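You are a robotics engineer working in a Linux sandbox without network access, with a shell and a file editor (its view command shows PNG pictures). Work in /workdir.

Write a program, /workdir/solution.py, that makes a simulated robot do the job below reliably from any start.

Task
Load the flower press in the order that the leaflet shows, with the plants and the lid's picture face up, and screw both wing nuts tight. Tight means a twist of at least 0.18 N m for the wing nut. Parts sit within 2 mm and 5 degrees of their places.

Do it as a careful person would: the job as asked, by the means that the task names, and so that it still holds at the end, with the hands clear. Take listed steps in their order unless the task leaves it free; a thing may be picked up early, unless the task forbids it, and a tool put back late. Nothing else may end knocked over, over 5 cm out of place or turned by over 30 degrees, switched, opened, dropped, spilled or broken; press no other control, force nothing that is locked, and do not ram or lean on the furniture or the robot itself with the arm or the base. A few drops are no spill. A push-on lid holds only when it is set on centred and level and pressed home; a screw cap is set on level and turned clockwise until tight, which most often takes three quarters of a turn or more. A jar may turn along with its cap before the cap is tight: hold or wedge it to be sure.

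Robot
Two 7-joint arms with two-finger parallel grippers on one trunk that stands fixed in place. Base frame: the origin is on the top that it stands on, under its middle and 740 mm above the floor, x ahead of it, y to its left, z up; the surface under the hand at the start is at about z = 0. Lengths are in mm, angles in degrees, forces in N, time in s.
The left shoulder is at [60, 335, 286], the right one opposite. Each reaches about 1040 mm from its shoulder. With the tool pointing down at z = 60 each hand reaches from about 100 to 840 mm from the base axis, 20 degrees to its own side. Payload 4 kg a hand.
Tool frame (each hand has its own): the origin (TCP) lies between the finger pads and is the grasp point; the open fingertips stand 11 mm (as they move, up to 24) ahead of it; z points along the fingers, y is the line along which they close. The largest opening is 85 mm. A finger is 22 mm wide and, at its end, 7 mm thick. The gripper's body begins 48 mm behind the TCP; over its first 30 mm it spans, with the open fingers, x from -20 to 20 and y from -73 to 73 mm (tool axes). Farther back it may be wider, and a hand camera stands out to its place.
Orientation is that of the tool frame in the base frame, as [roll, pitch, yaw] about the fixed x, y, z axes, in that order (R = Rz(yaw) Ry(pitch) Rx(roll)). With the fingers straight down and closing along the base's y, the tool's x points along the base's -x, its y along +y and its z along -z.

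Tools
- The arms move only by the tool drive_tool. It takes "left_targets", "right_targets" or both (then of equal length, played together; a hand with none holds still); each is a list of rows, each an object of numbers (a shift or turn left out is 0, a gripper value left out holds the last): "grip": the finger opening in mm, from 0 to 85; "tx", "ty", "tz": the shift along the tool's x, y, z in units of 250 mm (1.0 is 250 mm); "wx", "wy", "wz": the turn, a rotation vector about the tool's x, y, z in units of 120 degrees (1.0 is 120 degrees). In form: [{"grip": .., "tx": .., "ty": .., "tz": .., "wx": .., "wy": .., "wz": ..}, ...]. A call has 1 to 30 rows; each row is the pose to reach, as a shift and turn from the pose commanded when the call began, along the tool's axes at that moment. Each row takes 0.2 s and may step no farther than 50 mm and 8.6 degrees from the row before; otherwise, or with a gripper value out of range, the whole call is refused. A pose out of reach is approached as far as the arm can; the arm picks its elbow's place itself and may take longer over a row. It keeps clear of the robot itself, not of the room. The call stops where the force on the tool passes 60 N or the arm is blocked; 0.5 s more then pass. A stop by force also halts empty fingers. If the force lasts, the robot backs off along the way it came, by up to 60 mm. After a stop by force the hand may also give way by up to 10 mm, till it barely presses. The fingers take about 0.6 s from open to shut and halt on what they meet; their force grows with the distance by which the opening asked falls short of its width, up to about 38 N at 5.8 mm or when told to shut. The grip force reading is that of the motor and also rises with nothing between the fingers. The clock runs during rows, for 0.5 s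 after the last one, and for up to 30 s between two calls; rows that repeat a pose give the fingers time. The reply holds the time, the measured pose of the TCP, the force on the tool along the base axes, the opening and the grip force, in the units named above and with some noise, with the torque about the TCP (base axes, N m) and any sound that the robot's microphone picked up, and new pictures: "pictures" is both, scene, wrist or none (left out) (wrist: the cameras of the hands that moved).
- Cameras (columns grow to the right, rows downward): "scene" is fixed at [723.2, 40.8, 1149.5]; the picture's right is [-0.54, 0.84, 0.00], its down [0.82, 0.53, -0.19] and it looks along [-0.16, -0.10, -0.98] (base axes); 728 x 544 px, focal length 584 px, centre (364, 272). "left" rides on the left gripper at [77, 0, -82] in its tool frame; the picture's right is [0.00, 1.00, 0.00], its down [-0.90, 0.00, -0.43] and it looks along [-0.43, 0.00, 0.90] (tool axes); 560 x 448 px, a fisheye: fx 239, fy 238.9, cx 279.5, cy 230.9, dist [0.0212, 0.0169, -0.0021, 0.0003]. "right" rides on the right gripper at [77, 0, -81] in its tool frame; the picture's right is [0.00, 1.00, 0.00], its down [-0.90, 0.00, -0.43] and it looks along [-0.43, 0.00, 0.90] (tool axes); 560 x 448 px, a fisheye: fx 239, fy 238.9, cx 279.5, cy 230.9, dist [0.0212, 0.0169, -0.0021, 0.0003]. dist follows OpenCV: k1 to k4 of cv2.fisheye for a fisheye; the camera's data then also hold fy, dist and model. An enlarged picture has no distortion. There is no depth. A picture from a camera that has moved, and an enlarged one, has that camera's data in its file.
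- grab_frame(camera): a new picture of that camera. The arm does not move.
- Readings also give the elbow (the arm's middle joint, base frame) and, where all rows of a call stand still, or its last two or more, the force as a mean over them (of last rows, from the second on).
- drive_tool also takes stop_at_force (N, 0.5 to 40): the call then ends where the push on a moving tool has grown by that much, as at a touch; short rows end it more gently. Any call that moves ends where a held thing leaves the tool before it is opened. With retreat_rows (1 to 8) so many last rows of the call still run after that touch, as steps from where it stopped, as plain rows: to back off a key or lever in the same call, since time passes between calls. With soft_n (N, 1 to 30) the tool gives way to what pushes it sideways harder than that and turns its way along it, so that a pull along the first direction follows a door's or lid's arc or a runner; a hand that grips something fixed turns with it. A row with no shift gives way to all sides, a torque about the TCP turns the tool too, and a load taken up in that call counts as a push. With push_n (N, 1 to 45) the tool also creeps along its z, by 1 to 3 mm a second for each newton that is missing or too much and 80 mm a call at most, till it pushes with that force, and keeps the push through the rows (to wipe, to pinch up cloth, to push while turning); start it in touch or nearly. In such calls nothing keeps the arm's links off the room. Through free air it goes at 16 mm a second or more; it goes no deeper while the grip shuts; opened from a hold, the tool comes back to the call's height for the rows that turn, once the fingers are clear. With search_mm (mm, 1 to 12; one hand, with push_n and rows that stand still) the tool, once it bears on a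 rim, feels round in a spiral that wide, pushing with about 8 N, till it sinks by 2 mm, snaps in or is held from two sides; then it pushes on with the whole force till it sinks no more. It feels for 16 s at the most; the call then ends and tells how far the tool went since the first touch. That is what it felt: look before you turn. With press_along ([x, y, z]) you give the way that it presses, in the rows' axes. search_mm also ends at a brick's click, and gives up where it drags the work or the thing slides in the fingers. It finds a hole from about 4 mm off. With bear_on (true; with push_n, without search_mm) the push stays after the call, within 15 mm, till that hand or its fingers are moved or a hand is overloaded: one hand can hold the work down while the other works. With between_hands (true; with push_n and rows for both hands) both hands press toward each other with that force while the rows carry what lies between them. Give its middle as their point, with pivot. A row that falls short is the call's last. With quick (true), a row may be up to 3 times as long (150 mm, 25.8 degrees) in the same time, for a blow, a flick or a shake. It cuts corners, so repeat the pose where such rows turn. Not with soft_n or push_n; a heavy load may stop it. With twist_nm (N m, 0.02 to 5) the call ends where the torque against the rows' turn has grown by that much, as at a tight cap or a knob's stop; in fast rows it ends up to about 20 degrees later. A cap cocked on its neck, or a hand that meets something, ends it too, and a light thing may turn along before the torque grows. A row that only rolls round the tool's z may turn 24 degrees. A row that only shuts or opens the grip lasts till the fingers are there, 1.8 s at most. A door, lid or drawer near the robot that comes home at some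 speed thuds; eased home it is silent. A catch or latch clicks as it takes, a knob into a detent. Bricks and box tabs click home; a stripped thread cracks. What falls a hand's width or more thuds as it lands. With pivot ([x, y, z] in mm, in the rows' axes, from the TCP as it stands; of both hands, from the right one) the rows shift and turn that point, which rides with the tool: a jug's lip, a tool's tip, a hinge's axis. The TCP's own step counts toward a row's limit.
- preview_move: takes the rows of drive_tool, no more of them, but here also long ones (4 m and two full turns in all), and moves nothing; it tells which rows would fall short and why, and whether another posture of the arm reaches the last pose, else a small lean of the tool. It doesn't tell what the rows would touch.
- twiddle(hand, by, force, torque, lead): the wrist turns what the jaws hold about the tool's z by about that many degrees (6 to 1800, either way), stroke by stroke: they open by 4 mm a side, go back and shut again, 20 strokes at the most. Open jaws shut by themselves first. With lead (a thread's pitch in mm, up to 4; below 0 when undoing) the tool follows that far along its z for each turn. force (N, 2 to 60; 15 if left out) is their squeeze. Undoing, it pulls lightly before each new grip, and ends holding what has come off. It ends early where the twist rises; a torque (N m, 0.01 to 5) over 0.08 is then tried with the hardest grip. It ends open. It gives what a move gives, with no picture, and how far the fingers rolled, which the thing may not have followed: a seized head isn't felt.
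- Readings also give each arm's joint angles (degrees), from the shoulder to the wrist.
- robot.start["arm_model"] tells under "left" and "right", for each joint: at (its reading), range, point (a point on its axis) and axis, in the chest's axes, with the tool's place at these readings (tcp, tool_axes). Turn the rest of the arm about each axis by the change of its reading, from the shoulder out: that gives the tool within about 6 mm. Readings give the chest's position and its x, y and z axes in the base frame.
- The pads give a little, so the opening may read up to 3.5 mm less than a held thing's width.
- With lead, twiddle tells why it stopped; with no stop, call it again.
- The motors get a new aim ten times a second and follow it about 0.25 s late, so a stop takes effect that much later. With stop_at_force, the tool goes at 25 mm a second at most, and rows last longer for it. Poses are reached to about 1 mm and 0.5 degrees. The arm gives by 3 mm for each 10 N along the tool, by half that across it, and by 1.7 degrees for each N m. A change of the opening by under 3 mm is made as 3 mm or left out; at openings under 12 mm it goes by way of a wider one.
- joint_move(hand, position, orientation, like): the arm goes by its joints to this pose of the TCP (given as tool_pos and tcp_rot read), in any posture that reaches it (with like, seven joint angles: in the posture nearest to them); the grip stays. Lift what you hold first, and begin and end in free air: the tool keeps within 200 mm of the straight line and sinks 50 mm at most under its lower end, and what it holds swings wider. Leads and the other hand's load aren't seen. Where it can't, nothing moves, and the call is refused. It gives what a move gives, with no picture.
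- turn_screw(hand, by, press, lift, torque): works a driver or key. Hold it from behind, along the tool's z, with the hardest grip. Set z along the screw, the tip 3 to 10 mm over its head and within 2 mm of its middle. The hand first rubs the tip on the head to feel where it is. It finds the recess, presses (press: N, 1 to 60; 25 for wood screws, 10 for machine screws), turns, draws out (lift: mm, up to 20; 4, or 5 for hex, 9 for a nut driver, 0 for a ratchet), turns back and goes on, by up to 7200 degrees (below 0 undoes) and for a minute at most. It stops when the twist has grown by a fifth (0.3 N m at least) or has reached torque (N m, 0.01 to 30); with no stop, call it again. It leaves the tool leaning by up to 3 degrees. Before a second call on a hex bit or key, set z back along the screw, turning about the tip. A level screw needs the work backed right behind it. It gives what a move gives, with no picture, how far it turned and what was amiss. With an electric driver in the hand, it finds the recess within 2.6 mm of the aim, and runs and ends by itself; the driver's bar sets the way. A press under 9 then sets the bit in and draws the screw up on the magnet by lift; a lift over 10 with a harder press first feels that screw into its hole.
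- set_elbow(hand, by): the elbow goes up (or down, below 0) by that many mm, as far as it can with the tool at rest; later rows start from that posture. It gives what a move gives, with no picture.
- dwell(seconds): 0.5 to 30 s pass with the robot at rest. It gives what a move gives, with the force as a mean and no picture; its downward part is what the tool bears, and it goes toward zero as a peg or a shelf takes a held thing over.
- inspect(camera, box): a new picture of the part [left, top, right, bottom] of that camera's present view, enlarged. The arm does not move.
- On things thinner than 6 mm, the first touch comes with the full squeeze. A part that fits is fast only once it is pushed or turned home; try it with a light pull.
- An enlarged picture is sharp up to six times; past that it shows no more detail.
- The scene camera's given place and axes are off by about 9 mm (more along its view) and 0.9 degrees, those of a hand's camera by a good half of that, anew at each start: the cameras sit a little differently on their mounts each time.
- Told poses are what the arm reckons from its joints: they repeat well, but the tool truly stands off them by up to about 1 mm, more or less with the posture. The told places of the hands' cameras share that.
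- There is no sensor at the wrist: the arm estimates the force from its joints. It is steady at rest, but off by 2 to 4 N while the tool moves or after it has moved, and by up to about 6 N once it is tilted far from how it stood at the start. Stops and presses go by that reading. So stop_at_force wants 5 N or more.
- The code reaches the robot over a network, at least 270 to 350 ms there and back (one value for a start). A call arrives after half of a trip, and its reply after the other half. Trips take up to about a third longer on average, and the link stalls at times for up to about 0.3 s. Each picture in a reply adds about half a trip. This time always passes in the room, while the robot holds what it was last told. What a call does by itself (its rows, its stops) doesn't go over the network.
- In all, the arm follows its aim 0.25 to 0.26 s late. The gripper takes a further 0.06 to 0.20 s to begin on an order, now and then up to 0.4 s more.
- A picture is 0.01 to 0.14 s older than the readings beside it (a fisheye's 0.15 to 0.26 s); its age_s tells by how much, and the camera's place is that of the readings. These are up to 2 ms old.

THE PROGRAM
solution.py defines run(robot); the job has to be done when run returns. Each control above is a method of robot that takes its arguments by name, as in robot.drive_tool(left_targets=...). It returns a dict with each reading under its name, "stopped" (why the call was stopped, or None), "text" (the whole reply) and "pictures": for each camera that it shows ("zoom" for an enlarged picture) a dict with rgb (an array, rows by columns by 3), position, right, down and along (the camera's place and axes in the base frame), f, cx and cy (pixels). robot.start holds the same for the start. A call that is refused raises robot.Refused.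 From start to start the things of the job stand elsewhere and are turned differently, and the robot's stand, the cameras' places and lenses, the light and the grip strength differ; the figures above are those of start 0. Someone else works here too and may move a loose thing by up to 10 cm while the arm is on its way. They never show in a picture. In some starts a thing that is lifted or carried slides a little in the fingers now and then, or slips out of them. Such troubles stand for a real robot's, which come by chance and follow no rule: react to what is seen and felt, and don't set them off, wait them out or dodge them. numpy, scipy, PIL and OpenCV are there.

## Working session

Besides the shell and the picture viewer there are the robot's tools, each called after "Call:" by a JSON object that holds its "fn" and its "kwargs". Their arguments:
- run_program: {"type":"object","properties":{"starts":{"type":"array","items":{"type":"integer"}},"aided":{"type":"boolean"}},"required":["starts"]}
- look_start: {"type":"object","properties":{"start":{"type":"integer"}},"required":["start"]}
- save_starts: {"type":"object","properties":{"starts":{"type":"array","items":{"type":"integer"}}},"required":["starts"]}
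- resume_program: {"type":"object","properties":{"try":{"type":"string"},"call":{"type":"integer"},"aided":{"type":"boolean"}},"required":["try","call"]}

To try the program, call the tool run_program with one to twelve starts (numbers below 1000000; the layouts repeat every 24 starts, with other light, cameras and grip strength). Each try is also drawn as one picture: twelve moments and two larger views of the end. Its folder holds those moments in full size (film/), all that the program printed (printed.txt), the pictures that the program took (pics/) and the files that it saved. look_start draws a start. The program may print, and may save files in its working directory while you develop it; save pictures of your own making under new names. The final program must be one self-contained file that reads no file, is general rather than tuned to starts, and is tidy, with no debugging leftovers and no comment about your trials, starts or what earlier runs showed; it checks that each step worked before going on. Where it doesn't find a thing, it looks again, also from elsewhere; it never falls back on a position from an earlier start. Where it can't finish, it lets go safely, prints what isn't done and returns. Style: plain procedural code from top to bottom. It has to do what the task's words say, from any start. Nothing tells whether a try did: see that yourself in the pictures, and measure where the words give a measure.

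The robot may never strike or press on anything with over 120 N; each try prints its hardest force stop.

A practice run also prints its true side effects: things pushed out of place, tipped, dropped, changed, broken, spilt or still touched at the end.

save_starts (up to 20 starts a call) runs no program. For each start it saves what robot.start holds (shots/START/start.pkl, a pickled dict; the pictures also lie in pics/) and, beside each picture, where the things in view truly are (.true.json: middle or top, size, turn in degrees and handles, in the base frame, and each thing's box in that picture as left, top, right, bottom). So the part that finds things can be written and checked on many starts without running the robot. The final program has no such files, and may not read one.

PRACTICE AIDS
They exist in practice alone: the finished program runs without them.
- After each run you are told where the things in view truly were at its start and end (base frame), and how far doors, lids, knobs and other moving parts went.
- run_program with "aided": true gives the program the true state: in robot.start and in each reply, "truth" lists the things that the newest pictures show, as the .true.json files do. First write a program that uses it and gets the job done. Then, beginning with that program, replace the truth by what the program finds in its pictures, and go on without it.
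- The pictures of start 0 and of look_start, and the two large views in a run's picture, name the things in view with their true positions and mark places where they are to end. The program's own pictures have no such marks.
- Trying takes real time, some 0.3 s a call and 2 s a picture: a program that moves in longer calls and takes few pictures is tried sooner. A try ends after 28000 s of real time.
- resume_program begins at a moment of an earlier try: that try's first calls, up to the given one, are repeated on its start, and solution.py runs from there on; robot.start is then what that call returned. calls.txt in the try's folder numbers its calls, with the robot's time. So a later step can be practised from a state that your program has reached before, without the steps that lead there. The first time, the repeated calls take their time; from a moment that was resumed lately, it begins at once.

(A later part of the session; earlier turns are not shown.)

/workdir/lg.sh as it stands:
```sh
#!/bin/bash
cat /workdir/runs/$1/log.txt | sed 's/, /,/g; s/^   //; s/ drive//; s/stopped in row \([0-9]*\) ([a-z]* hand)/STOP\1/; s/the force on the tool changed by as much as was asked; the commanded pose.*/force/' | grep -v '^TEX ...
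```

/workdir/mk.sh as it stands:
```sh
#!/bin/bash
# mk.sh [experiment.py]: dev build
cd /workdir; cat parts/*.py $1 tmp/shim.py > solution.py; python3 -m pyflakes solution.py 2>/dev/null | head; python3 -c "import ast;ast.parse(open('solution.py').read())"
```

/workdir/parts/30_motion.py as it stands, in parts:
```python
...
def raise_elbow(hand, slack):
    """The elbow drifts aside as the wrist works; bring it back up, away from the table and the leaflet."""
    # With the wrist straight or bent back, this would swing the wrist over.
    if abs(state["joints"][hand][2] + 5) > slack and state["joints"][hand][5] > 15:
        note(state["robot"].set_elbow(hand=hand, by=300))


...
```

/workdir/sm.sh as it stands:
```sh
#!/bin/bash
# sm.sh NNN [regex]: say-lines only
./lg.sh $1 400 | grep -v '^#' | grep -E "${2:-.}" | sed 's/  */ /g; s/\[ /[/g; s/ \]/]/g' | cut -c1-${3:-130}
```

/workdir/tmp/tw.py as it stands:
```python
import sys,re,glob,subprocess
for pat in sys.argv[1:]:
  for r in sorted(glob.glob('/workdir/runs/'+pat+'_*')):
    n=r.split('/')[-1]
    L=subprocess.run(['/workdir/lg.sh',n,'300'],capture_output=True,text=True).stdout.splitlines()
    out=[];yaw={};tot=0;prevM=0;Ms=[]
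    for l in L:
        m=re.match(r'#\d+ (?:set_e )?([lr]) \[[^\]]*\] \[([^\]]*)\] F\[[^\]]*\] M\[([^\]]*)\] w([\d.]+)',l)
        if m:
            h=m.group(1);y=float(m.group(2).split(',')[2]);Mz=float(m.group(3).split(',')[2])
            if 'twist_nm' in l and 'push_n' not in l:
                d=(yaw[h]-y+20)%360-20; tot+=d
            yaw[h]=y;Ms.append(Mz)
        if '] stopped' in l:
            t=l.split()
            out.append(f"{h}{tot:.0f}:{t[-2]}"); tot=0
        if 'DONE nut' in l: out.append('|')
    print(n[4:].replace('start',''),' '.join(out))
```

```bash
cd /workdir; sed -i 's/state\["joints"\]\[hand\]\[5\] > 15:/state["joints"][hand][5] > 5:/' parts/30_motion.py; for r in 100 102 103 104 105 106 107 108 109 18; do echo -n "$r: "; echo "entered $(./sm.sh 032_start$r entered | wc -l) missed $(./sm.sh 032_start$r MISSED | wc -l) left $(grep -c 'held thing left' runs/032_start$r/log.txt) thud $(grep -ci 'thud' runs/032_start$r/log.txt) $(tail -1 runs/032_start$r/log.txt)"; done; sed -n 285,420p parts/70_stack.py
```

```text
100: entered 8 missed 0 left 0 thud 0 [630 1156s] END []
102: entered 11 missed 1 left 0 thud 0 [806 1529s] END []
103: entered 8 missed 0 left 0 thud 0 [670 1318s] END []
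104: entered 9 missed 0 left 6 thud 0 [775 1436s] END []
105: entered 8 missed 1 left 0 thud 0 [759 1475s] END []
106: entered 8 missed 0 left 2 thud 0 [712 1358s] END []
107: entered 8 missed 0 left 0 thud 0 [683 1292s] END []
108: entered 8 missed 0 left 0 thud 0 [663 1254s] END []
109: entered 8 missed 0 left 0 thud 0 [663 1219s] END []
18: entered 9 missed 0 left 0 thud 0 [690 1296s] END []
        return None
    face = compose(compose(state["pose"][hand], held), (-THICK[kind] * Z, turn(180 * X)))
    beside = local(face, state["pose"][hand][0])[0]
    grasp = compose(face, ([beside - np.copysign(32, beside), 0, tip_reach(PLATE[1]) - min(THICK[kind] + 4, 11)], down(0)))
    travel(other, (back[0] + 190 * SIDE[other] * Y, facing(other, 90)), 200, grip=68)
    move(other, backed_off(grasp, 120), backed_off(grasp, 60), step=20)
    close = zoom(other, face[0], 40)
    keep("face", close, face)
    say("face", kind_in(close, face))
    if kind_in(close, face) == kind:
        reach_down(other, grasp, False)
        set_grip(other, 0 if kind == "lid" else PLATE[1] - 4)
    passed = holds(other, PLATE[1] + 0.3)
    held = compose(invert(state["pose"][other]), face)
    empty, laden = (hand, other) if passed else (other, hand)
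    set_grip(empty, 68)
    away = backed_off(state["aim"][empty], 190)
    move(empty, backed_off(state["aim"][empty], 30), away, (away[0], facing(empty, 90)), step=20)
    park(empty)
    move(laden, (back[0], facing(laden, 90)), step=20)
    return (held[0] * [1, 0, 1], held[1]) if passed else None


def over_press(hand, held, top):
    """The tool pose that puts a held plate over the bolts, with its face at that height."""
    along, across, spin = OFFSETS[state["refusals"][hand] % len(OFFSETS)]
    axes = state["press"][1] @ turn(180 * (end_for(hand) > 0) * Z)
    goal = compose((at_height(state["press"][0], top), axes), ([along, across, 0], turn(spin * Z)))
    return compose(goal, invert(held))


def thread_plate(hand, held, kind):
    """Lower a held plate over both bolts and let it go on the stack."""
    for _ in range(5):
        carry = over_press(hand, held, BOLT_TOP + THICK[kind] + 14)
        if not gripping(hand) or not measure_press(hand, carry[1], carry[0][2], 48):
            return False
        held = measure_held(hand, held, kind, True)
        if held is None:
            return False
        ready = over_press(hand, held, BOLT_TOP + THICK[kind] + 3)
        move(hand, raised(ready, 9), step=20)
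        settle(hand, ready, 0.5)
        entered = move(hand, raised(state["aim"][hand], -11), step=2.5, stop_at_force=6)
        if not gripping(hand):
            return False
        now = measure_held(hand, held, kind, False)
        say("entered", entered)
        if entered and now is not None:
            ends = place(compose(state["pose"][hand], now), [BOLT_X * X, -BOLT_X * X])
            say("ends", ends[:, 2] - THICK[kind])
            if ends[:, 2].max() - THICK[kind] < BOLT_TOP - 4.5:
                lowest = min(place(state["pose"][hand], fingertip_corners(PLATE[1]))[:, 2].min() - 0.8,
                             ends[:, 2].mean() - THICK[kind])
                move(hand, raised(state["aim"][hand], stack_height() + 0.3 - lowest), step=5, stop_at_force=6)
                let_go(hand, 64, 105 - state["aim"][hand][0][2])
                return True
        held = now or held
        state["refusals"][hand] += 1
        move(hand, raised(state["aim"][hand], 30), step=8)
    return False


def plate_seated(hand, kind):
    """Whether that plate shows on top of the stack, with both bolts standing clear."""
    top = (at_height(state["press"][0], stack_height() + THICK[kind]), state["press"][1])
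    close = zoom(hand, top[0], 40)
    keep("seated", [close], top)
    say("seated", kind, kind_in(close, top))
    return kind_in(close, top) == kind and all(find_bolt(hand, bolt_tip(end)) is not None for end in (-1, 1))


def lies_in_place(pose, kind):
    press = state["press"]
    return (flat_gap(pose[0], press[0]) < 3.5 and abs(pose[1][:, 0] @ press[1][:, 0]) > 0.999
            and abs(pose[0][2] - stack_height() - THICK[kind]) < 2.5 and lean(pose[1][:, 2]) < 3)


def loose_plate(kind, hand, near, attempt):
    """The loose plate of that kind that is nearest to a place; if a look round shows none, one that may be its back."""
    stations = [(side, x, y * SIDE[side]) for x, y in ((470, 290), (330, 330), (600, 290), (520, 60))
                for side in (hand, OTHER[hand])]
    for station in [None] + stations:
        if station is not None:
            survey_plates(*station)
        plates = [plate for plate in state["plates"] if plate["kind"] == kind]
        if plates:
            return min(plates, key=lambda plate: flat_gap(plate["pose"][0], near))
    for back in BACKS.get(kind, ()):
        plates = [plate for plate in state["plates"] if plate["kind"] == back]
        if plates:
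            return sorted(plates, key=lambda plate: -plate["pose"][0][0])[attempt % len(plates)]
    return None


def look_for_fallen(hand, kind, near):
    """List the plates afresh round the place where one was lost."""
    state["plates"] = []
    survey_plates(hand, *near[:2], (5, 20, 35, 50, 64))
    if not any(plate["kind"] == kind and flat_gap(plate["pose"][0], near) < 130 for plate in state["plates"]):
        side = covered_side(hand)
        if side is not None:
            shift_press(-30 * side)
            survey_plates(hand, *(state["press"][0] + 80 * side + 50 * X)[:2])


def add_plate(kind):
    """Put the next plate on the stack, trying again after a miss or a slip."""
    if np.linalg.norm(state["shifted"]) > 45:
        shift_press(-60 * unit(state["shifted"]))
    near = state["press"][0] + 250 * SIDE[state["busy"]] * Y
    for attempt in range(20):
        plate = loose_plate(kind, state["busy"], near, attempt)
        if plate is None:
            return False
        near = plate["pose"][0]
        hand = state["busy"] = hand_for(plate["pose"][0])
        park(OTHER[hand])
        pose = close_look(hand, plate, kind)
        if pose is not None:
            if lies_in_place(pose, kind) and plate_seated(hand, kind):
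                remember(None, pose)
                return True
            held = pick_plate(hand, pose, kind, attempt)
            if held is None:
                continue
            if plate["kind"] != kind and kind_in(look(hand), compose(state["pose"][hand], held)) != kind:
                held = turn_over(hand, held, kind)
                hand = hand if held is None else OTHER[hand]
            if held is not None and thread_plate(hand, held, kind) and plate_seated(hand, kind):
                return True
            say("FAILED to thread", kind)
            put_back(hand)
            near = state["pose"][hand][0]
        look_for_fallen(hand, kind, near)
    return False
```

```bash
cd /workdir; ls runs/032_start105 runs/032_start105/film; sed -n 1,122p parts/70_stack.py
```

```text
runs/032_start105:
calls.txt
film
film.png
keep.pkl
log.txt
pics
printed.txt
solution.py

runs/032_start105/film:
00_0s.png
01_52s.png
02_96s.png
03_158s.png
04_218s.png
05_346s.png
06_478s.png
07_711s.png
08_837s.png
09_1052s.png
10_1236s.png
11_1475s.png

# ---------------------------------------------------------------- stacking the plates

def hand_for(position):
    return "left" if position[1] > state["press"][0][1] else "right"


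def fingertip_corners(opening):
    """The corners of both fingertips in the tool's frame."""
    return np.array([[x, side * (opening / 2 + y), tip_reach(opening)]
                     for side in (1, -1) for x in (-11, 11) for y in (0, 7)])


def side_gaps(plate, along):
    """The free room beside each long edge of a plate, where a finger would go down at that place."""
    gaps = np.array([60.0, 60.0])
    others = [(other["pose"], 0.0) for other in state["plates"]]
    # The press stands tall, so it has to leave room for the fingers' links too.
    others.append(((at_height(state["press"][0], stack_height()), state["press"][1]), 28.0))
    grid = np.array([[x, y, 0] for x in np.linspace(-98, 98, 99) for y in np.linspace(-27, 27, 10)])
    for other, margin in others:
        x, y, z = local(plate, place(other, grid)).T
        near = (np.abs(x - along) < 15 + margin / 3) & (z > -9)
        beneath = margin == 0 and np.any(near & (np.abs(y) < 20))
        if flat_gap(other[0], plate[0]) > 30 and not beneath:
            for k, side in enumerate((1, -1)):
                gaps[k] = min(gaps[k], np.min(side * y[near & (side * y > 0)] - PLATE[1] / 2 - margin, initial=60))
    return gaps


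def on_block(plate, kind):
    level = abs(plate[0][2] - THICK[kind] - BLOCK_TOP) < 2.5 and lean(plate[1][:, 2]) < 4
    return level and flat_gap(plate[0], state["press"][0]) > 100


def bite(tool, plate):
    """How far the shallower of the two fingers reaches below a plate's face."""
    return -local(plate, place(tool, fingertip_corners(PLATE[1])[::2]))[:, 2].reshape(2, 2).min(axis=1).max()


def best_option(options):
    """The cheapest of options that begin with a cost and a grasp; one that is like a grasp that missed costs more."""
    def cost(option):
        position, axes = option[1]
        unlike = [np.sum((position - other[0]) ** 2) / 150 + 10 * np.sum(np.cross(axes[:, 1], other[1][:, 1]) ** 2)
                  for other in state["missed"]]
        return option[0] + 3 * np.exp(-np.array(unlike)).sum()

    return min(options, key=cost)[1:] if options else None


def plate_grasp(hand, plate, kind):
    """The best way to take a plate across its width, with the room that it leaves the fingers; or None."""
    depth = THICK[kind] + (3.0 if on_block(plate, kind) else -1.5 if kind == "lid" else -1.0)
    slope = 90 - lean(plate[1][:, 1])
    options = []
    for places, pitches in (((-8, 0, -16, 10, -24, 20, -32, 30), (0, 6, 12, 18, 24)),
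                            ((55, -55, 75, -75), (0, 12, 18, 24, -24, -40))):
        for along, way in () if options else product(places, (1, -1)):
            room = side_gaps(plate, way * along).min()
            for pitch, roll in product(pitches, (slope / 2, 0) if abs(slope) > 6 else (0,)):
                axes = plate[1] @ turn(-roll * X) @ down(90 - 90 * way) @ turn(-pitch * Y)
                grasp = (place(plate, [way * along, -tip_reach(PLATE[1]) * axes[:, 2] @ plate[1][:, 1], 0]), axes)
                grasp = (grasp[0] + (bite(grasp, plate) - depth) * plate[1][:, 2], axes)
                yaw = yaw_of(hand, axes)
                if wrist_span(hand, grasp) > 256 and -115 < yaw < 170:
                    cost = abs(along + 8) / 12 + abs(pitch) / 6 + abs(yaw - 60) / 120 + (max(0, 14 - room) if room > 10.5 else 6)
                    options.append((cost - 0.3 * (roll != 0), grasp, room))
    return best_option(options)


def backed_off(pose, by):
    return pose[0] - by * pose[1][:, 2], pose[1]


def close_look(hand, plate, kind):
    """Hover over a plate and measure it afresh. Gives its pose, or None if it isn't there."""
    pose, looks = plate["pose"], (kind,) if plate["kind"] == kind else (kind, *BACKS[kind])
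    for _ in range(3):
        plan = plate_grasp(hand, pose, kind)
        remember(None, pose)
        if plan is None:
            return None
        travel(hand, raised(plan[0], 60), 110, grip=66)
        view = look(hand)
        keep("hover", view, pose)
        found = None
        for seen in plates_in([view], pose[0], 130, {round(pose[0][2] / 7) * 7, 21, 7}, [pose]):
            if found is None:
                close = zoom(hand, seen[0], 40)
                what = kind_in(close, seen)
                keep("kind", close, seen, what)
                found = seen if what in looks and not part_of_press(what, seen) else None
            for other in state["plates"]:
                if flat_gap(other["pose"][0], seen[0]) < 12:
                    other["pose"] = seen
        if found is None:
            return None
        found, support = fit_plate([view], found, kind, (2, 1))
        say("close", kind, found[0], heading(found[1][:, 0]), lean(found[1][:, 2]), support)
        steady = flat_gap(found[0], pose[0]) < 10 and abs(found[1][:, 0] @ pose[1][:, 0]) > 0.99
        pose = found
        remember(plate["kind"], pose)
        if steady:
            return pose
    return None


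def drag(hand, point, shift):
    """Press the shut fingertips on a plate at a point, and slide it along with them."""
    yaw = wrap(yaw_of(hand, down(heading(shift))) - 45, 180) + 45
    touch = (point + tip_reach(0) * Z, facing(hand, yaw))
    travel(hand, raised(touch, 45), 100, grip=0)
    move(hand, raised(touch, 20), step=10)
    move(hand, raised(touch, -20), step=2, stop_at_force=5)
    start = state["aim"][hand]
    say("drag", point, shift, start[0] - touch[0])
    move(hand, start, (start[0] + shift, start[1]), step=1.5, push_n=7)
    state["aim"][hand] = state["pose"][hand]
    move(hand, raised(state["aim"][hand], 60), step=10)
```

```bash
cd /workdir
cat > final.sh <<'E'
#!/bin/bash
# final.sh [out]: the program without its development lines
cd /workdir; cat parts/*.py | grep -vE '^\s*(say|keep)\(' > ${1:-solution.py}; python3 -m pyflakes ${1:-solution.py}; python3 -c "import ast;ast.parse(open('${1:-solution.py}').read())"
E
chmod +x final.sh; ./final.sh tmp/final.py; wc tmp/final.py; grep -nE "say\(|keep\(" tmp/final.py; ./mk.sh
```

```text
 1957 11748 90968 tmp/final.py
python3.13: No module named pyflakes
```

Call:
{"fn": "run_program", "kwargs": {"starts": [101,110,111,112,113,114,115,116,117,118,119,120]}}

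```text
start 101: the program ran to its end; ended at 1395 s after 750 calls; force stops 0; side effects: none; picture: runs/034_start101/film.png
truly, at the start (base frame, mm): flower press base middle [460.0, -13.0, 30.0], turned 59.0 degrees; corrugated card middle [473.0, -270.0, 20.0], turned 94.0 degrees; daisy sheet middle [637.0, -260.0, 20.0], turned 94.0 degrees; blotter middle [391.0, -275.0, 20.0], turned 94.0 degrees; corrugated card middle [632.0, 272.0, 20.0], turned 91.0 degrees; fern sheet middle [468.0, 269.0, 20.0], turned 91.0 degrees; blotter middle [550.0, 270.0, 20.0], turned 91.0 degrees; corrugated card middle [555.0, -265.0, 20.0], turned 94.0 degrees; press lid middle [318.0, 299.0, 18.0], turned -13.0 degrees; brass washer middle [607.0, -395.0, 20.0], turned 94.0 degrees; brass washer middle [591.0, 404.0, 20.0], turned 91.0 degrees; wing nut middle [569.0, -421.0, 16.0], turned 76.0 degrees; wing nut middle [497.0, 417.0, 15.0], turned 93.0 degrees; daisy sheet board middle [516.0, -295.0, 11.0], turned 94.0 degrees; fern sheet board middle [508.0, 296.0, 11.0], turned 91.0 degrees; flower press leaflet middle [212.0, 14.0, 133.0], turned 96.0 degrees
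truly, at the end (base frame, mm): flower press base middle [463.0, -13.0, 30.0], turned 59.0 degrees; corrugated card middle [462.0, -12.0, 16.0], turned 59.0 degrees; daisy sheet middle [462.0, -12.0, 19.0], turned 59.0 degrees; blotter middle [462.0, -13.0, 22.0], turned 59.0 degrees; corrugated card middle [463.0, -14.0, 36.0], turned 59.0 degrees; fern sheet middle [463.0, -13.0, 29.0], turned 59.0 degrees; blotter middle [462.0, -13.0, 32.0], turned 58.0 degrees; corrugated card middle [462.0, -13.0, 26.0], turned 59.0 degrees; press lid middle [463.0, -14.0, 44.0], turned -121.0 degrees; brass washer middle [420.0, -84.0, 51.0], turned 99.0 degrees; brass washer middle [504.0, 57.0, 51.0], turned 91.0 degrees; wing nut middle [420.0, -83.0, 62.0], turned 4.0 degrees; wing nut middle [505.0, 58.0, 62.0], turned 78.0 degrees; fern sheet board middle [509.0, 297.0, 11.0], turned 91.0 degrees; daisy sheet board middle [516.0, -295.0, 11.0], turned 94.0 degrees
The press is loaded and both wing nuts are tight.

start 110: the program ran to its end; ended at 2969 s after 1409 calls; force stops 0; side effects: none; picture: runs/034_start110/film.png
truly, at the start (base frame, mm): flower press base middle [453.0, 89.0, 30.0], turned 121.0 degrees; corrugated card middle [414.0, -220.0, 20.0], turned 91.0 degrees; daisy sheet middle [578.0, -217.0, 20.0], turned 91.0 degrees; blotter middle [332.0, -221.0, 20.0], turned 91.0 degrees; corrugated card middle [584.0, 325.0, 20.0], turned 91.0 degrees; fern sheet middle [420.0, 322.0, 20.0], turned 91.0 degrees; blotter middle [502.0, 323.0, 20.0], turned 91.0 degrees; corrugated card middle [496.0, -218.0, 20.0], turned 91.0 degrees; press lid middle [255.0, 333.0, 17.0], turned -15.0 degrees; brass washer middle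 [542.0, -351.0, 20.0], turned 91.0 degrees; brass washer middle [543.0, 457.0, 20.0], turned 91.0 degrees; wing nut middle [606.0, -385.0, 6.0], turned -31.0 degrees; wing nut middle [500.0, 449.0, 15.0], turned 13.0 degrees; fern sheet board middle [460.0, 349.0, 11.0], turned 91.0 degrees; daisy sheet board middle [455.0, -246.0, 11.0], turned 91.0 degrees; flower press leaflet middle [168.0, 45.0, 133.0], turned 90.0 degrees
truly, at the end (base frame, mm): flower press base middle [459.0, 90.0, 30.0], turned 121.0 degrees; corrugated card middle [460.0, 91.0, 16.0], turned 121.0 degrees; blotter middle [460.0, 90.0, 22.0], turned 121.0 degrees; blotter middle [460.0, 91.0, 32.0], turned 121.0 degrees; press lid middle [459.0, 90.0, 44.0], turned -59.0 degrees; brass washer middle [502.0, 21.0, 51.0], turned 30.0 degrees; brass washer middle [417.0, 161.0, 51.0], turned 95.0 degrees; wing nut middle [503.0, 18.0, 60.0], turned -134.0 degrees; wing nut middle [417.0, 160.0, 62.0], turned 178.0 degrees; fern sheet board middle [460.0, 349.0, 11.0], turned 91.0 degrees; daisy sheet board middle [455.0, -246.0, 11.0], turned 91.0 degrees
Not done: right nut, last check of the nuts.

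start 111: the program ran to its end; ended at 1365 s after 703 calls; force stops 0; side effects: none; picture: runs/034_start111/film.png
truly, at the start (base frame, mm): flower press base middle [488.0, 2.0, 30.0], turned 100.0 degrees; corrugated card middle [467.0, -249.0, 20.0], turned 87.0 degrees; daisy sheet middle [631.0, -257.0, 20.0], turned 87.0 degrees; blotter middle [385.0, -245.0, 20.0], turned 87.0 degrees; corrugated card middle [638.0, 276.0, 20.0], turned 86.0 degrees; fern sheet middle [474.0, 286.0, 20.0], turned 86.0 degrees; blotter middle [556.0, 281.0, 20.0], turned 86.0 degrees; corrugated card middle [549.0, -253.0, 20.0], turned 87.0 degrees; press lid middle [401.0, 252.0, 24.0], turned 99.0 degrees; brass washer middle [587.0, -388.0, 20.0], turned 87.0 degrees; brass washer middle [609.0, 411.0, 20.0], turned 86.0 degrees; wing nut middle [479.0, -385.0, 16.0], turned -5.0 degrees; wing nut middle [534.0, 416.0, 19.0], turned 176.0 degrees; daisy sheet board middle [507.0, -278.0, 11.0], turned 87.0 degrees; fern sheet board middle [517.0, 311.0, 11.0], turned 86.0 degrees; flower press leaflet middle [210.0, -32.0, 133.0], turned 93.0 degrees
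truly, at the end (base frame, mm): flower press base middle [489.0, 2.0, 30.0], turned 98.0 degrees; corrugated card middle [490.0, 3.0, 16.0], turned 98.0 degrees; daisy sheet middle [490.0, 3.0, 19.0], turned 99.0 degrees; blotter middle [490.0, 2.0, 22.0], turned 98.0 degrees; corrugated card middle [489.0, 2.0, 36.0], turned 99.0 degrees; fern sheet middle [490.0, 2.0, 29.0], turned 99.0 degrees; blotter middle [489.0, 2.0, 32.0], turned 98.0 degrees; corrugated card middle [490.0, 2.0, 26.0], turned 98.0 degrees; press lid middle [489.0, 2.0, 44.0], turned 99.0 degrees; brass washer middle [502.0, -78.0, 51.0], turned 85.0 degrees; brass washer middle [477.0, 84.0, 51.0], turned 87.0 degrees; wing nut middle [501.0, -79.0, 62.0], turned -145.0 degrees; wing nut middle [477.0, 83.0, 62.0], turned 53.0 degrees; fern sheet board middle [518.0, 311.0, 11.0], turned 86.0 degrees; daisy sheet board middle [507.0, -278.0, 11.0], turned 87.0 degrees
The press is loaded and both wing nuts are tight.

start 112: the program ran to its end; ended at 1377 s after 746 calls; force stops 0; side effects: none; picture: runs/034_start112/film.png
truly, at the start (base frame, mm): flower press base middle [454.0, -12.0, 30.0], turned 104.0 degrees; corrugated card middle [472.0, -262.0, 20.0], turned 88.0 degrees; daisy sheet middle [636.0, -269.0, 20.0], turned 88.0 degrees; blotter middle [390.0, -259.0, 20.0], turned 88.0 degrees; corrugated card middle [631.0, 280.0, 20.0], turned 92.0 degrees; fern sheet middle [467.0, 273.0, 20.0], turned 92.0 degrees; blotter middle [549.0, 276.0, 20.0], turned 92.0 degrees; corrugated card middle [554.0, -266.0, 20.0], turned 88.0 degrees; press lid middle [385.0, 269.0, 24.0], turned 92.0 degrees; brass washer middle [593.0, -400.0, 20.0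], turned 88.0 degrees; brass washer middle [587.0, 411.0, 20.0], turned 92.0 degrees; wing nut middle [480.0, -413.0, 16.0], turned 33.0 degrees; wing nut middle [482.0, 423.0, 15.0], turned 26.0 degrees; daisy sheet board middle [512.0, -291.0, 11.0], turned 88.0 degrees; fern sheet board middle [507.0, 302.0, 11.0], turned 92.0 degrees; flower press leaflet middle [227.0, 15.0, 133.0], turned 89.0 degrees
truly, at the end (base frame, mm): flower press base middle [460.0, -11.0, 30.0], turned 101.0 degrees; corrugated card middle [460.0, -10.0, 16.0], turned 101.0 degrees; daisy sheet middle [460.0, -11.0, 19.0], turned 101.0 degrees; blotter middle [460.0, -11.0, 22.0], turned 101.0 degrees; corrugated card middle [460.0, -11.0, 36.0], turned 101.0 degrees; fern sheet middle [460.0, -11.0, 29.0], turned 101.0 degrees; blotter middle [460.0, -11.0, 32.0], turned 101.0 degrees; corrugated card middle [460.0, -11.0, 26.0], turned 101.0 degrees; press lid middle [460.0, -11.0, 44.0], turned 101.0 degrees; brass washer middle [476.0, -91.0, 51.0], turned 74.0 degrees; brass washer middle [444.0, 69.0, 51.0], turned 90.0 degrees; wing nut middle [476.0, -92.0, 62.0], turned -144.0 degrees; wing nut middle [444.0, 69.0, 62.0], turned 76.0 degrees; fern sheet board middle [507.0, 302.0, 11.0], turned 92.0 degrees; daisy sheet board middle [512.0, -291.0, 11.0], turned 88.0 degrees
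The press is loaded and both wing nuts are tight.

start 113: the program ran to its end; ended at 1508 s after 778 calls; force stops 0; side effects: none; picture: runs/034_start113/film.png
truly, at the start (base frame, mm): flower press base middle [472.0, 65.0, 30.0], turned 80.0 degrees; corrugated card middle [425.0, -246.0, 20.0], turned 94.0 degrees; daisy sheet middle [589.0, -234.0, 20.0], turned 94.0 degrees; blotter middle [343.0, -252.0, 20.0], turned 94.0 degrees; corrugated card middle [578.0, 313.0, 20.0], turned 90.0 degrees; fern sheet middle [414.0, 313.0, 20.0], turned 90.0 degrees; blotter middle [496.0, 313.0, 20.0], turned 90.0 degrees; corrugated card middle [507.0, -240.0, 20.0], turned 94.0 degrees; press lid middle [257.0, 363.0, 12.0], turned 46.0 degrees; brass washer middle [561.0, -369.0, 20.0], turned 94.0 degrees; brass washer middle [540.0, 446.0, 20.0], turned 90.0 degrees; wing nut middle [614.0, -364.0, 16.0], turned 59.0 degrees; wing nut middle [488.0, 481.0, 7.0], turned -145.0 degrees; daisy sheet board middle [468.0, -270.0, 11.0], turned 94.0 degrees; fern sheet board middle [455.0, 340.0, 11.0], turned 90.0 degrees; flower press leaflet middle [161.0, 33.0, 133.0], turned 88.0 degrees
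truly, at the end (base frame, mm): flower press base middle [473.0, 65.0, 30.0], turned 79.0 degrees; corrugated card middle [472.0, 65.0, 26.0], turned 79.0 degrees; daisy sheet middle [474.0, 65.0, 19.0], turned 79.0 degrees; blotter middle [473.0, 64.0, 22.0], turned 79.0 degrees; corrugated card middle [474.0, 64.0, 36.0], turned 79.0 degrees; fern sheet middle [472.0, 66.0, 29.0], turned 79.0 degrees; blotter middle [473.0, 64.0, 32.0], turned 78.0 degrees; corrugated card middle [472.0, 65.0, 16.0], turned 79.0 degrees; press lid middle [474.0, 64.0, 44.0], turned -101.0 degrees; brass washer middle [458.0, -16.0, 51.0], turned 96.0 degrees; brass washer middle [489.0, 146.0, 51.0], turned 93.0 degrees; wing nut middle [457.0, -16.0, 62.0], turned 34.0 degrees; wing nut middle [488.0, 145.0, 62.0], turned 75.0 degrees; fern sheet board middle [455.0, 340.0, 11.0], turned 90.0 degrees; daisy sheet board middle [468.0, -270.0, 11.0], turned 94.0 degrees
The press is loaded and both wing nuts are tight.

start 114: the program ran to its end; ended at 1353 s after 718 calls; force stops 0; side effects: none; picture: runs/034_start114/film.png
truly, at the start (base frame, mm): flower press base middle [477.0, -51.0, 30.0], turned 103.0 degrees; corrugated card middle [413.0, -330.0, 20.0], turned 91.0 degrees; daisy sheet middle [577.0, -328.0, 20.0], turned 91.0 degrees; blotter middle [331.0, -332.0, 20.0], turned 91.0 degrees; corrugated card middle [576.0, 208.0, 20.0], turned 88.0 degrees; fern sheet middle [412.0, 214.0, 20.0], turned 88.0 degrees; blotter middle [494.0, 211.0, 20.0], turned 88.0 degrees; corrugated card middle [495.0, -329.0, 20.0], turned 91.0 degrees; press lid middle [262.0, 234.0, 18.0], turned 9.0 degrees; brass washer middle [541.0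, -461.0, 20.0], turned 91.0 degrees; brass washer middle [542.0, 342.0, 20.0], turned 88.0 degrees; wing nut middle [623.0, -479.0, 10.0], turned -104.0 degrees; wing nut middle [382.0, 343.0, 15.0], turned 78.0 degrees; daisy sheet board middle [455.0, -357.0, 11.0], turned 91.0 degrees; flower press leaflet middle [160.0, -33.0, 133.0], turned 89.0 degrees; fern sheet board middle [454.0, 239.0, 11.0], turned 88.0 degrees
truly, at the end (base frame, mm): flower press base middle [479.0, -51.0, 30.0], turned 100.0 degrees; corrugated card middle [480.0, -51.0, 26.0], turned 100.0 degrees; daisy sheet middle [480.0, -51.0, 19.0], turned 100.0 degrees; blotter middle [480.0, -52.0, 22.0], turned 100.0 degrees; corrugated card middle [478.0, -51.0, 36.0], turned 100.0 degrees; fern sheet middle [480.0, -52.0, 29.0], turned 100.0 degrees; blotter middle [479.0, -52.0, 32.0], turned 100.0 degrees; corrugated card middle [480.0, -51.0, 16.0], turned 100.0 degrees; press lid middle [478.0, -50.0, 44.0], turned -80.0 degrees; brass washer middle [493.0, -131.0, 51.0], turned 88.0 degrees; brass washer middle [465.0, 30.0, 51.0], turned 84.0 degrees; wing nut middle [494.0, -132.0, 62.0], turned 28.0 degrees; wing nut middle [465.0, 30.0, 62.0], turned 70.0 degrees; daisy sheet board middle [455.0, -357.0, 11.0], turned 91.0 degrees; fern sheet board middle [454.0, 239.0, 11.0], turned 88.0 degrees
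The press is loaded and both wing nuts are tight.

start 115: the program ran to its end; ended at 1391 s after 778 calls; force stops 0; side effects: none; picture: runs/034_start115/film.png
truly, at the start (base frame, mm): flower press base middle [484.0, -3.0, 30.0], turned 88.0 degrees; corrugated card middle [470.0, -285.0, 20.0], turned 94.0 degrees; daisy sheet middle [633.0, -275.0, 20.0], turned 94.0 degrees; blotter middle [388.0, -291.0, 20.0], turned 94.0 degrees; corrugated card middle [628.0, 263.0, 20.0], turned 90.0 degrees; fern sheet middle [464.0, 263.0, 20.0], turned 90.0 degrees; blotter middle [546.0, 263.0, 20.0], turned 90.0 degrees; corrugated card middle [552.0, -280.0, 20.0], turned 94.0 degrees; press lid middle [382.0, 263.0, 24.0], turned 90.0 degrees; brass washer middle [604.0, -410.0, 20.0], turned 94.0 degrees; brass washer middle [590.0, 396.0, 20.0], turned 90.0 degrees; wing nut middle [654.0, -414.0, 16.0], turned 55.0 degrees; wing nut middle [463.0, 430.0, 7.0], turned -111.0 degrees; flower press leaflet middle [219.0, -56.0, 133.0], turned 93.0 degrees; daisy sheet board middle [512.0, -310.0, 11.0], turned 94.0 degrees; fern sheet board middle [505.0, 290.0, 11.0], turned 90.0 degrees
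truly, at the end (base frame, mm): flower press base middle [488.0, -4.0, 30.0], turned 86.0 degrees; corrugated card middle [487.0, -5.0, 16.0], turned 86.0 degrees; daisy sheet middle [487.0, -5.0, 19.0], turned 86.0 degrees; blotter middle [487.0, -5.0, 22.0], turned 86.0 degrees; corrugated card middle [488.0, -4.0, 36.0], turned 87.0 degrees; fern sheet middle [488.0, -4.0, 29.0], turned 87.0 degrees; blotter middle [488.0, -5.0, 32.0], turned 86.0 degrees; corrugated card middle [488.0, -5.0, 26.0], turned 86.0 degrees; press lid middle [488.0, -4.0, 44.0], turned 87.0 degrees; brass washer middle [483.0, -86.0, 51.0], turned 103.0 degrees; brass washer middle [493.0, 77.0, 51.0], turned 87.0 degrees; wing nut middle [482.0, -86.0, 62.0], turned -149.0 degrees; wing nut middle [493.0, 77.0, 62.0], turned 74.0 degrees; daisy sheet board middle [513.0, -310.0, 11.0], turned 94.0 degrees; fern sheet board middle [505.0, 288.0, 11.0], turned 90.0 degrees
The press is loaded and both wing nuts are tight.

start 116: the program ran to its end; ended at 1447 s after 760 calls; force stops 0; side effects: none; picture: runs/034_start116/film.png
truly, at the start (base frame, mm): flower press base middle [479.0, -8.0, 30.0], turned 96.0 degrees; corrugated card middle [474.0, -266.0, 20.0], turned 91.0 degrees; daisy sheet middle [638.0, -264.0, 20.0], turned 91.0 degrees; blotter middle [392.0, -267.0, 20.0], turned 91.0 degrees; corrugated card middle [631.0, 265.0, 20.0], turned 92.0 degrees; fern sheet middle [467.0, 260.0, 20.0], turned 92.0 degrees; blotter middle [549.0, 262.0, 20.0], turned 92.0 degrees; corrugated card middle [556.0, -265.0, 20.0], turned 91.0 degrees; press lid middle [385.0, 257.0, 24.0], turned 92.0 degrees; brass washer middle [601.0, -397.0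, 20.0], turned 91.0 degrees; brass washer middle [589.0, 397.0, 20.0], turned 92.0 degrees; wing nut middle [514.0, -434.0, 6.0], turned 20.0 degrees; wing nut middle [432.0, 399.0, 16.0], turned 127.0 degrees; fern sheet board middle [507.0, 288.0, 11.0], turned 92.0 degrees; flower press leaflet middle [207.0, -35.0, 133.0], turned 88.0 degrees; daisy sheet board middle [515.0, -292.0, 11.0], turned 91.0 degrees
truly, at the end (base frame, mm): flower press base middle [485.0, -8.0, 30.0], turned 94.0 degrees; corrugated card middle [485.0, -7.0, 16.0], turned 94.0 degrees; daisy sheet middle [485.0, -7.0, 19.0], turned 94.0 degrees; blotter middle [485.0, -7.0, 22.0], turned 94.0 degrees; corrugated card middle [485.0, -7.0, 36.0], turned 94.0 degrees; fern sheet middle [485.0, -8.0, 29.0], turned 94.0 degrees; blotter middle [485.0, -8.0, 32.0], turned 94.0 degrees; corrugated card middle [485.0, -8.0, 26.0], turned 94.0 degrees; press lid middle [485.0, -7.0, 44.0], turned 94.0 degrees; brass washer middle [490.0, -89.0, 51.0], turned 89.0 degrees; brass washer middle [479.0, 74.0, 51.0], turned 90.0 degrees; wing nut middle [491.0, -90.0, 62.0], turned -139.0 degrees; wing nut middle [479.0, 74.0, 62.0], turned 75.0 degrees; fern sheet board middle [507.0, 288.0, 11.0], turned 92.0 degrees; daisy sheet board middle [515.0, -292.0, 11.0], turned 91.0 degrees
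The press is loaded and both wing nuts are tight.

start 117: the program ran to its end; ended at 1355 s after 746 calls; force stops 0; side effects: none; picture: runs/034_start117/film.png
truly, at the start (base frame, mm): flower press base middle [480.0, -34.0, 30.0], turned 85.0 degrees; corrugated card middle [422.0, -323.0, 20.0], turned 90.0 degrees; daisy sheet middle [586.0, -323.0, 20.0], turned 90.0 degrees; blotter middle [340.0, -323.0, 20.0], turned 90.0 degrees; corrugated card middle [577.0, 210.0, 20.0], turned 91.0 degrees; fern sheet middle [413.0, 207.0, 20.0], turned 91.0 degrees; blotter middle [495.0, 208.0, 20.0], turned 91.0 degrees; corrugated card middle [504.0, -323.0, 20.0], turned 90.0 degrees; press lid middle [284.0, 244.0, 20.0], turned 6.0 degrees; brass washer middle [548.0, -456.0, 20.0], turned 90.0 degrees; brass washer middle [537.0, 342.0, 20.0], turned 91.0 degrees; wing nut middle [511.0, -452.0, 16.0], turned -148.0 degrees; wing nut middle [417.0, 359.0, 15.0], turned 26.0 degrees; fern sheet board middle [454.0, 234.0, 11.0], turned 91.0 degrees; daisy sheet board middle [463.0, -350.0, 11.0], turned 90.0 degrees; flower press leaflet middle [159.0, -50.0, 133.0], turned 89.0 degrees
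truly, at the end (base frame, mm): flower press base middle [479.0, -35.0, 30.0], turned 83.0 degrees; corrugated card middle [478.0, -35.0, 26.0], turned 83.0 degrees; daisy sheet middle [478.0, -35.0, 19.0], turned 83.0 degrees; blotter middle [478.0, -35.0, 22.0], turned 83.0 degrees; corrugated card middle [478.0, -35.0, 36.0], turned 83.0 degrees; fern sheet middle [478.0, -35.0, 29.0], turned 83.0 degrees; blotter middle [479.0, -35.0, 32.0], turned 82.0 degrees; corrugated card middle [478.0, -35.0, 16.0], turned 83.0 degrees; press lid middle [478.0, -34.0, 44.0], turned -97.0 degrees; brass washer middle [468.0, -116.0, 51.0], turned 87.0 degrees; brass washer middle [489.0, 47.0, 51.0], turned 88.0 degrees; wing nut middle [468.0, -116.0, 62.0], turned -160.0 degrees; wing nut middle [489.0, 47.0, 62.0], turned 76.0 degrees; daisy sheet board middle [463.0, -350.0, 11.0], turned 90.0 degrees; fern sheet board middle [454.0, 234.0, 11.0], turned 91.0 degrees
The press is loaded and both wing nuts are tight.

start 118: the program ran to its end; ended at 3191 s after 1590 calls; force stops 0; side effects: none; picture: runs/034_start118/film.png
truly, at the start (base frame, mm): flower press base middle [461.0, 22.0, 30.0], turned 81.0 degrees; corrugated card middle [464.0, -263.0, 20.0], turned 90.0 degrees; daisy sheet middle [628.0, -263.0, 20.0], turned 90.0 degrees; blotter middle [382.0, -263.0, 20.0], turned 90.0 degrees; corrugated card middle [628.0, 263.0, 20.0], turned 90.0 degrees; fern sheet middle [464.0, 263.0, 20.0], turned 90.0 degrees; blotter middle [546.0, 263.0, 20.0], turned 90.0 degrees; corrugated card middle [546.0, -263.0, 20.0], turned 90.0 degrees; press lid middle [404.0, 273.0, 22.0], turned 90.0 degrees; brass washer middle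 [590.0, -396.0, 20.0], turned 90.0 degrees; brass washer middle [590.0, 396.0, 20.0], turned 90.0 degrees; wing nut middle [453.0, -450.0, 7.0], turned 110.0 degrees; wing nut middle [433.0, 426.0, 7.0], turned 20.0 degrees; fern sheet board middle [505.0, 290.0, 11.0], turned 90.0 degrees; flower press leaflet middle [224.0, 12.0, 133.0], turned 89.0 degrees; daisy sheet board middle [505.0, -290.0, 11.0], turned 90.0 degrees
truly, at the end (base frame, mm): flower press base middle [460.0, 22.0, 30.0], turned 82.0 degrees; corrugated card middle [464.0, -263.0, 20.0], turned 90.0 degrees; daisy sheet middle [628.0, -263.0, 20.0], turned 90.0 degrees; blotter middle [382.0, -263.0, 20.0], turned 90.0 degrees; corrugated card middle [460.0, 21.0, 16.0], turned 82.0 degrees; fern sheet middle [462.0, 265.0, 21.0], turned 96.0 degrees; blotter middle [507.0, 149.0, 18.0], turned 100.0 degrees; corrugated card middle [546.0, -263.0, 20.0], turned 90.0 degrees; press lid middle [407.0, 274.0, 22.0], turned 90.0 degrees; brass washer middle [590.0, -396.0, 20.0], turned 90.0 degrees; brass washer middle [590.0, 397.0, 20.0], turned 90.0 degrees; wing nut middle [453.0, -450.0, 7.0], turned 110.0 degrees; wing nut middle [432.0, 426.0, 8.0], turned 21.0 degrees; daisy sheet board middle [505.0, -290.0, 11.0], turned 90.0 degrees; fern sheet board middle [506.0, 291.0, 11.0], turned 90.0 degrees
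Not done: daisy, blotter, card, fern, blotter, card, lid, left washer, right washer, left nut, right nut, last check of the nuts.

start 119: the program ran to its end; ended at 1429 s after 745 calls; force stops 0; side effects: none; picture: runs/034_start119/film.png
truly, at the start (base frame, mm): flower press base middle [490.0, 21.0, 30.0], turned 104.0 degrees; corrugated card middle [472.0, -264.0, 20.0], turned 90.0 degrees; daisy sheet middle [636.0, -265.0, 20.0], turned 90.0 degrees; blotter middle [390.0, -264.0, 20.0], turned 90.0 degrees; corrugated card middle [628.0, 263.0, 20.0], turned 90.0 degrees; fern sheet middle [464.0, 263.0, 20.0], turned 90.0 degrees; blotter middle [546.0, 263.0, 20.0], turned 90.0 degrees; corrugated card middle [554.0, -265.0, 20.0], turned 90.0 degrees; press lid middle [343.0, 316.0, 19.0], turned -132.0 degrees; brass washer middle [598.0, -398.0, 20.0], turned 90.0 degrees; brass washer middle [590.0, 396.0, 20.0], turned 90.0 degrees; wing nut middle [669.0, -430.0, 7.0], turned 104.0 degrees; wing nut middle [515.0, 396.0, 19.0], turned -180.0 degrees; daisy sheet board middle [513.0, -291.0, 11.0], turned 90.0 degrees; fern sheet board middle [505.0, 290.0, 11.0], turned 90.0 degrees; flower press leaflet middle [212.0, -30.0, 133.0], turned 91.0 degrees
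truly, at the end (base frame, mm): flower press base middle [494.0, 22.0, 30.0], turned 102.0 degrees; corrugated card middle [495.0, 22.0, 16.0], turned 101.0 degrees; daisy sheet middle [494.0, 22.0, 19.0], turned 102.0 degrees; blotter middle [495.0, 22.0, 22.0], turned 101.0 degrees; corrugated card middle [494.0, 23.0, 36.0], turned 102.0 degrees; fern sheet middle [494.0, 23.0, 29.0], turned 101.0 degrees; blotter middle [494.0, 23.0, 32.0], turned 101.0 degrees; corrugated card middle [495.0, 21.0, 26.0], turned 101.0 degrees; press lid middle [494.0, 23.0, 44.0], turned 102.0 degrees; brass washer middle [511.0, -58.0, 51.0], turned 88.0 degrees; brass washer middle [477.0, 103.0, 51.0], turned 88.0 degrees; wing nut middle [511.0, -58.0, 62.0], turned -141.0 degrees; wing nut middle [478.0, 103.0, 62.0], turned 76.0 degrees; fern sheet board middle [505.0, 290.0, 11.0], turned 90.0 degrees; daisy sheet board middle [513.0, -291.0, 11.0], turned 90.0 degrees
The press is loaded and both wing nuts are tight.

start 120: the program ran to its end; ended at 1546 s after 824 calls; force stops 0; side effects: none; picture: runs/034_start120/film.png
truly, at the start (base frame, mm): flower press base middle [468.0, -55.0, 30.0], turned 116.0 degrees; corrugated card middle [422.0, -333.0, 20.0], turned 97.0 degrees; daisy sheet middle [585.0, -314.0, 20.0], turned 97.0 degrees; blotter middle [340.0, -342.0, 20.0], turned 97.0 degrees; corrugated card middle [585.0, 234.0, 20.0], turned 86.0 degrees; fern sheet middle [421.0, 244.0, 20.0], turned 86.0 degrees; blotter middle [503.0, 239.0, 20.0], turned 86.0 degrees; corrugated card middle [503.0, -323.0, 20.0], turned 97.0 degrees; press lid middle [284.0, 298.0, 18.0], turned 139.0 degrees; brass washer middle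 [562.0, -450.0, 20.0], turned 97.0 degrees; brass washer middle [556.0, 369.0, 20.0], turned 86.0 degrees; wing nut middle [489.0, -480.0, 16.0], turned 7.0 degrees; wing nut middle [400.0, 372.0, 15.0], turned -31.0 degrees; daisy sheet board middle [465.0, -355.0, 11.0], turned 97.0 degrees; fern sheet board middle [464.0, 269.0, 11.0], turned 86.0 degrees; flower press leaflet middle [162.0, -49.0, 133.0], turned 91.0 degrees
truly, at the end (base frame, mm): flower press base middle [475.0, -51.0, 30.0], turned 110.0 degrees; corrugated card middle [476.0, -51.0, 26.0], turned 110.0 degrees; daisy sheet middle [475.0, -51.0, 19.0], turned 110.0 degrees; blotter middle [476.0, -51.0, 22.0], turned 110.0 degrees; corrugated card middle [475.0, -52.0, 36.0], turned 110.0 degrees; fern sheet middle [476.0, -51.0, 29.0], turned 111.0 degrees; blotter middle [476.0, -52.0, 32.0], turned 110.0 degrees; corrugated card middle [476.0, -51.0, 16.0], turned 110.0 degrees; press lid middle [475.0, -52.0, 44.0], turned 110.0 degrees; brass washer middle [503.0, -128.0, 51.0], turned 91.0 degrees; brass washer middle [447.0, 26.0, 51.0], turned 78.0 degrees; wing nut middle [504.0, -128.0, 62.0], turned 176.0 degrees; wing nut middle [447.0, 26.0, 62.0], turned 159.0 degrees; daisy sheet board middle [465.0, -355.0, 11.0], turned 97.0 degrees; fern sheet board middle [464.0, 269.0, 11.0], turned 86.0 degrees
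Not done: last check of the nuts.
```

```bash
cd /workdir; python3 tmp/tw.py 034; echo; ./sm.sh 034_start120 "DONE nut|on bolt|stopped|RETRY|END" 100 | tail -42
```

```text
101 l1833:0.45 | r2026:0.78 | l90:0.14 l13:0.96 r1:0.89 l1:0.87
110 l1840:0.45 |
111 l1808:0.41 | r1989:0.36 | l142:0.67 r5:0.71 l3:0.67
112 l1798:0.36 | r1998:0.93 | l144:0.99 r1:0.9 l1:0.85
113 l1822:0.5 | r2004:0.65 | l124:0.54 r2:0.64 l4:0.76
114 l1822:0.37 | r1963:0.3 r32:0.65 | l111:0.26 l10:0.76 r1:0.76 l2:0.67
115 l1826:0.4 | r1852:0.08 r144:0.5 | l118:0.6 r2:0.9 l1:0.68
116 l1817:0.11 l14:0.48 | r1977:0.29 r22:0.83 | l108:0.83 r1:0.7 l2:0.73
117 l1815:0.33 | r2026:0.58 | l125:0.54 r2:0.72 l2:0.66
118 
119 l1831:0.59 | r1969:0.46 | l116:0.49 r16:0.47 l5:0.69
120 l1803:0.14 l46:0.52 | r2033:0.94 | r1:1.0 r1:0.94 r1:0.89 r1:0.92 r1:1.0

[442 677s] on bolt [0.1 0.5 -2.34] 40.31 0.0 0.51
[480 806s] stopped 52.72 0.14 44.9
[485 816s] stopped 52.72 0.52 44.9
[489 824s] on bolt [2.4 1.53 -6.75] 163.68 0.0 0.59
[491 829s] DONE nut left
[569 996s] on bolt [1.09 1.47 -2.4] 51.15 0.0 0.59
[608 1136s] stopped 52.29 0.94 44.9
[612 1143s] on bolt [1.38 1.31 -7.53] 0.35 0.0 0.6
[614 1148s] DONE nut right
[632 1174s] RETRY left None
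[643 1200s] on bolt [0.81 0.98 -8.11] 179.74 0.0 0.58
[650 1214s] stopped 51.89 1.0 44.9
[654 1222s] on bolt [0.28 0.7 -7.76] -0.73 0.0 0.59
[654 1222s] RETRY right 1.0
[673 1251s] RETRY left None
[685 1280s] on bolt [0.81 1. -7.69] -1.61 0.0 0.6
[692 1293s] stopped 52.31 0.94 44.9
[696 1300s] on bolt [0.25 0.99 -8.12] -2.06 0.0 0.6
[696 1300s] RETRY right 1.3
[715 1329s] RETRY left None
[727 1358s] on bolt [1.07 0.95 -8.08] -2.9 0.0 0.59
[733 1370s] stopped 51.92 0.89 44.9
[737 1377s] on bolt [0.98 0.87 -7.84] 176.97 0.0 0.59
[737 1377s] RETRY right 0.7
[756 1406s] RETRY left None
[767 1432s] on bolt [0.69 0.73 -7.61] -3.07 0.0 0.59
[773 1445s] stopped 52.39 0.92 44.9
[777 1452s] on bolt [0.09 0.26 -7.72] -3.66 0.0 0.55
[777 1452s] RETRY right 1.3
[797 1484s] RETRY left None
[809 1514s] on bolt [0.92 0.47 -7.39] -3.85 0.0 0.57
[816 1527s] stopped 52.61 1.0 44.9
[820 1534s] on bolt [0.53 0.18 -7.63] -4.47 0.0 0.55
[820 1534s] RETRY right 0.8
[824 1545s] END ['last check of the nuts']
```

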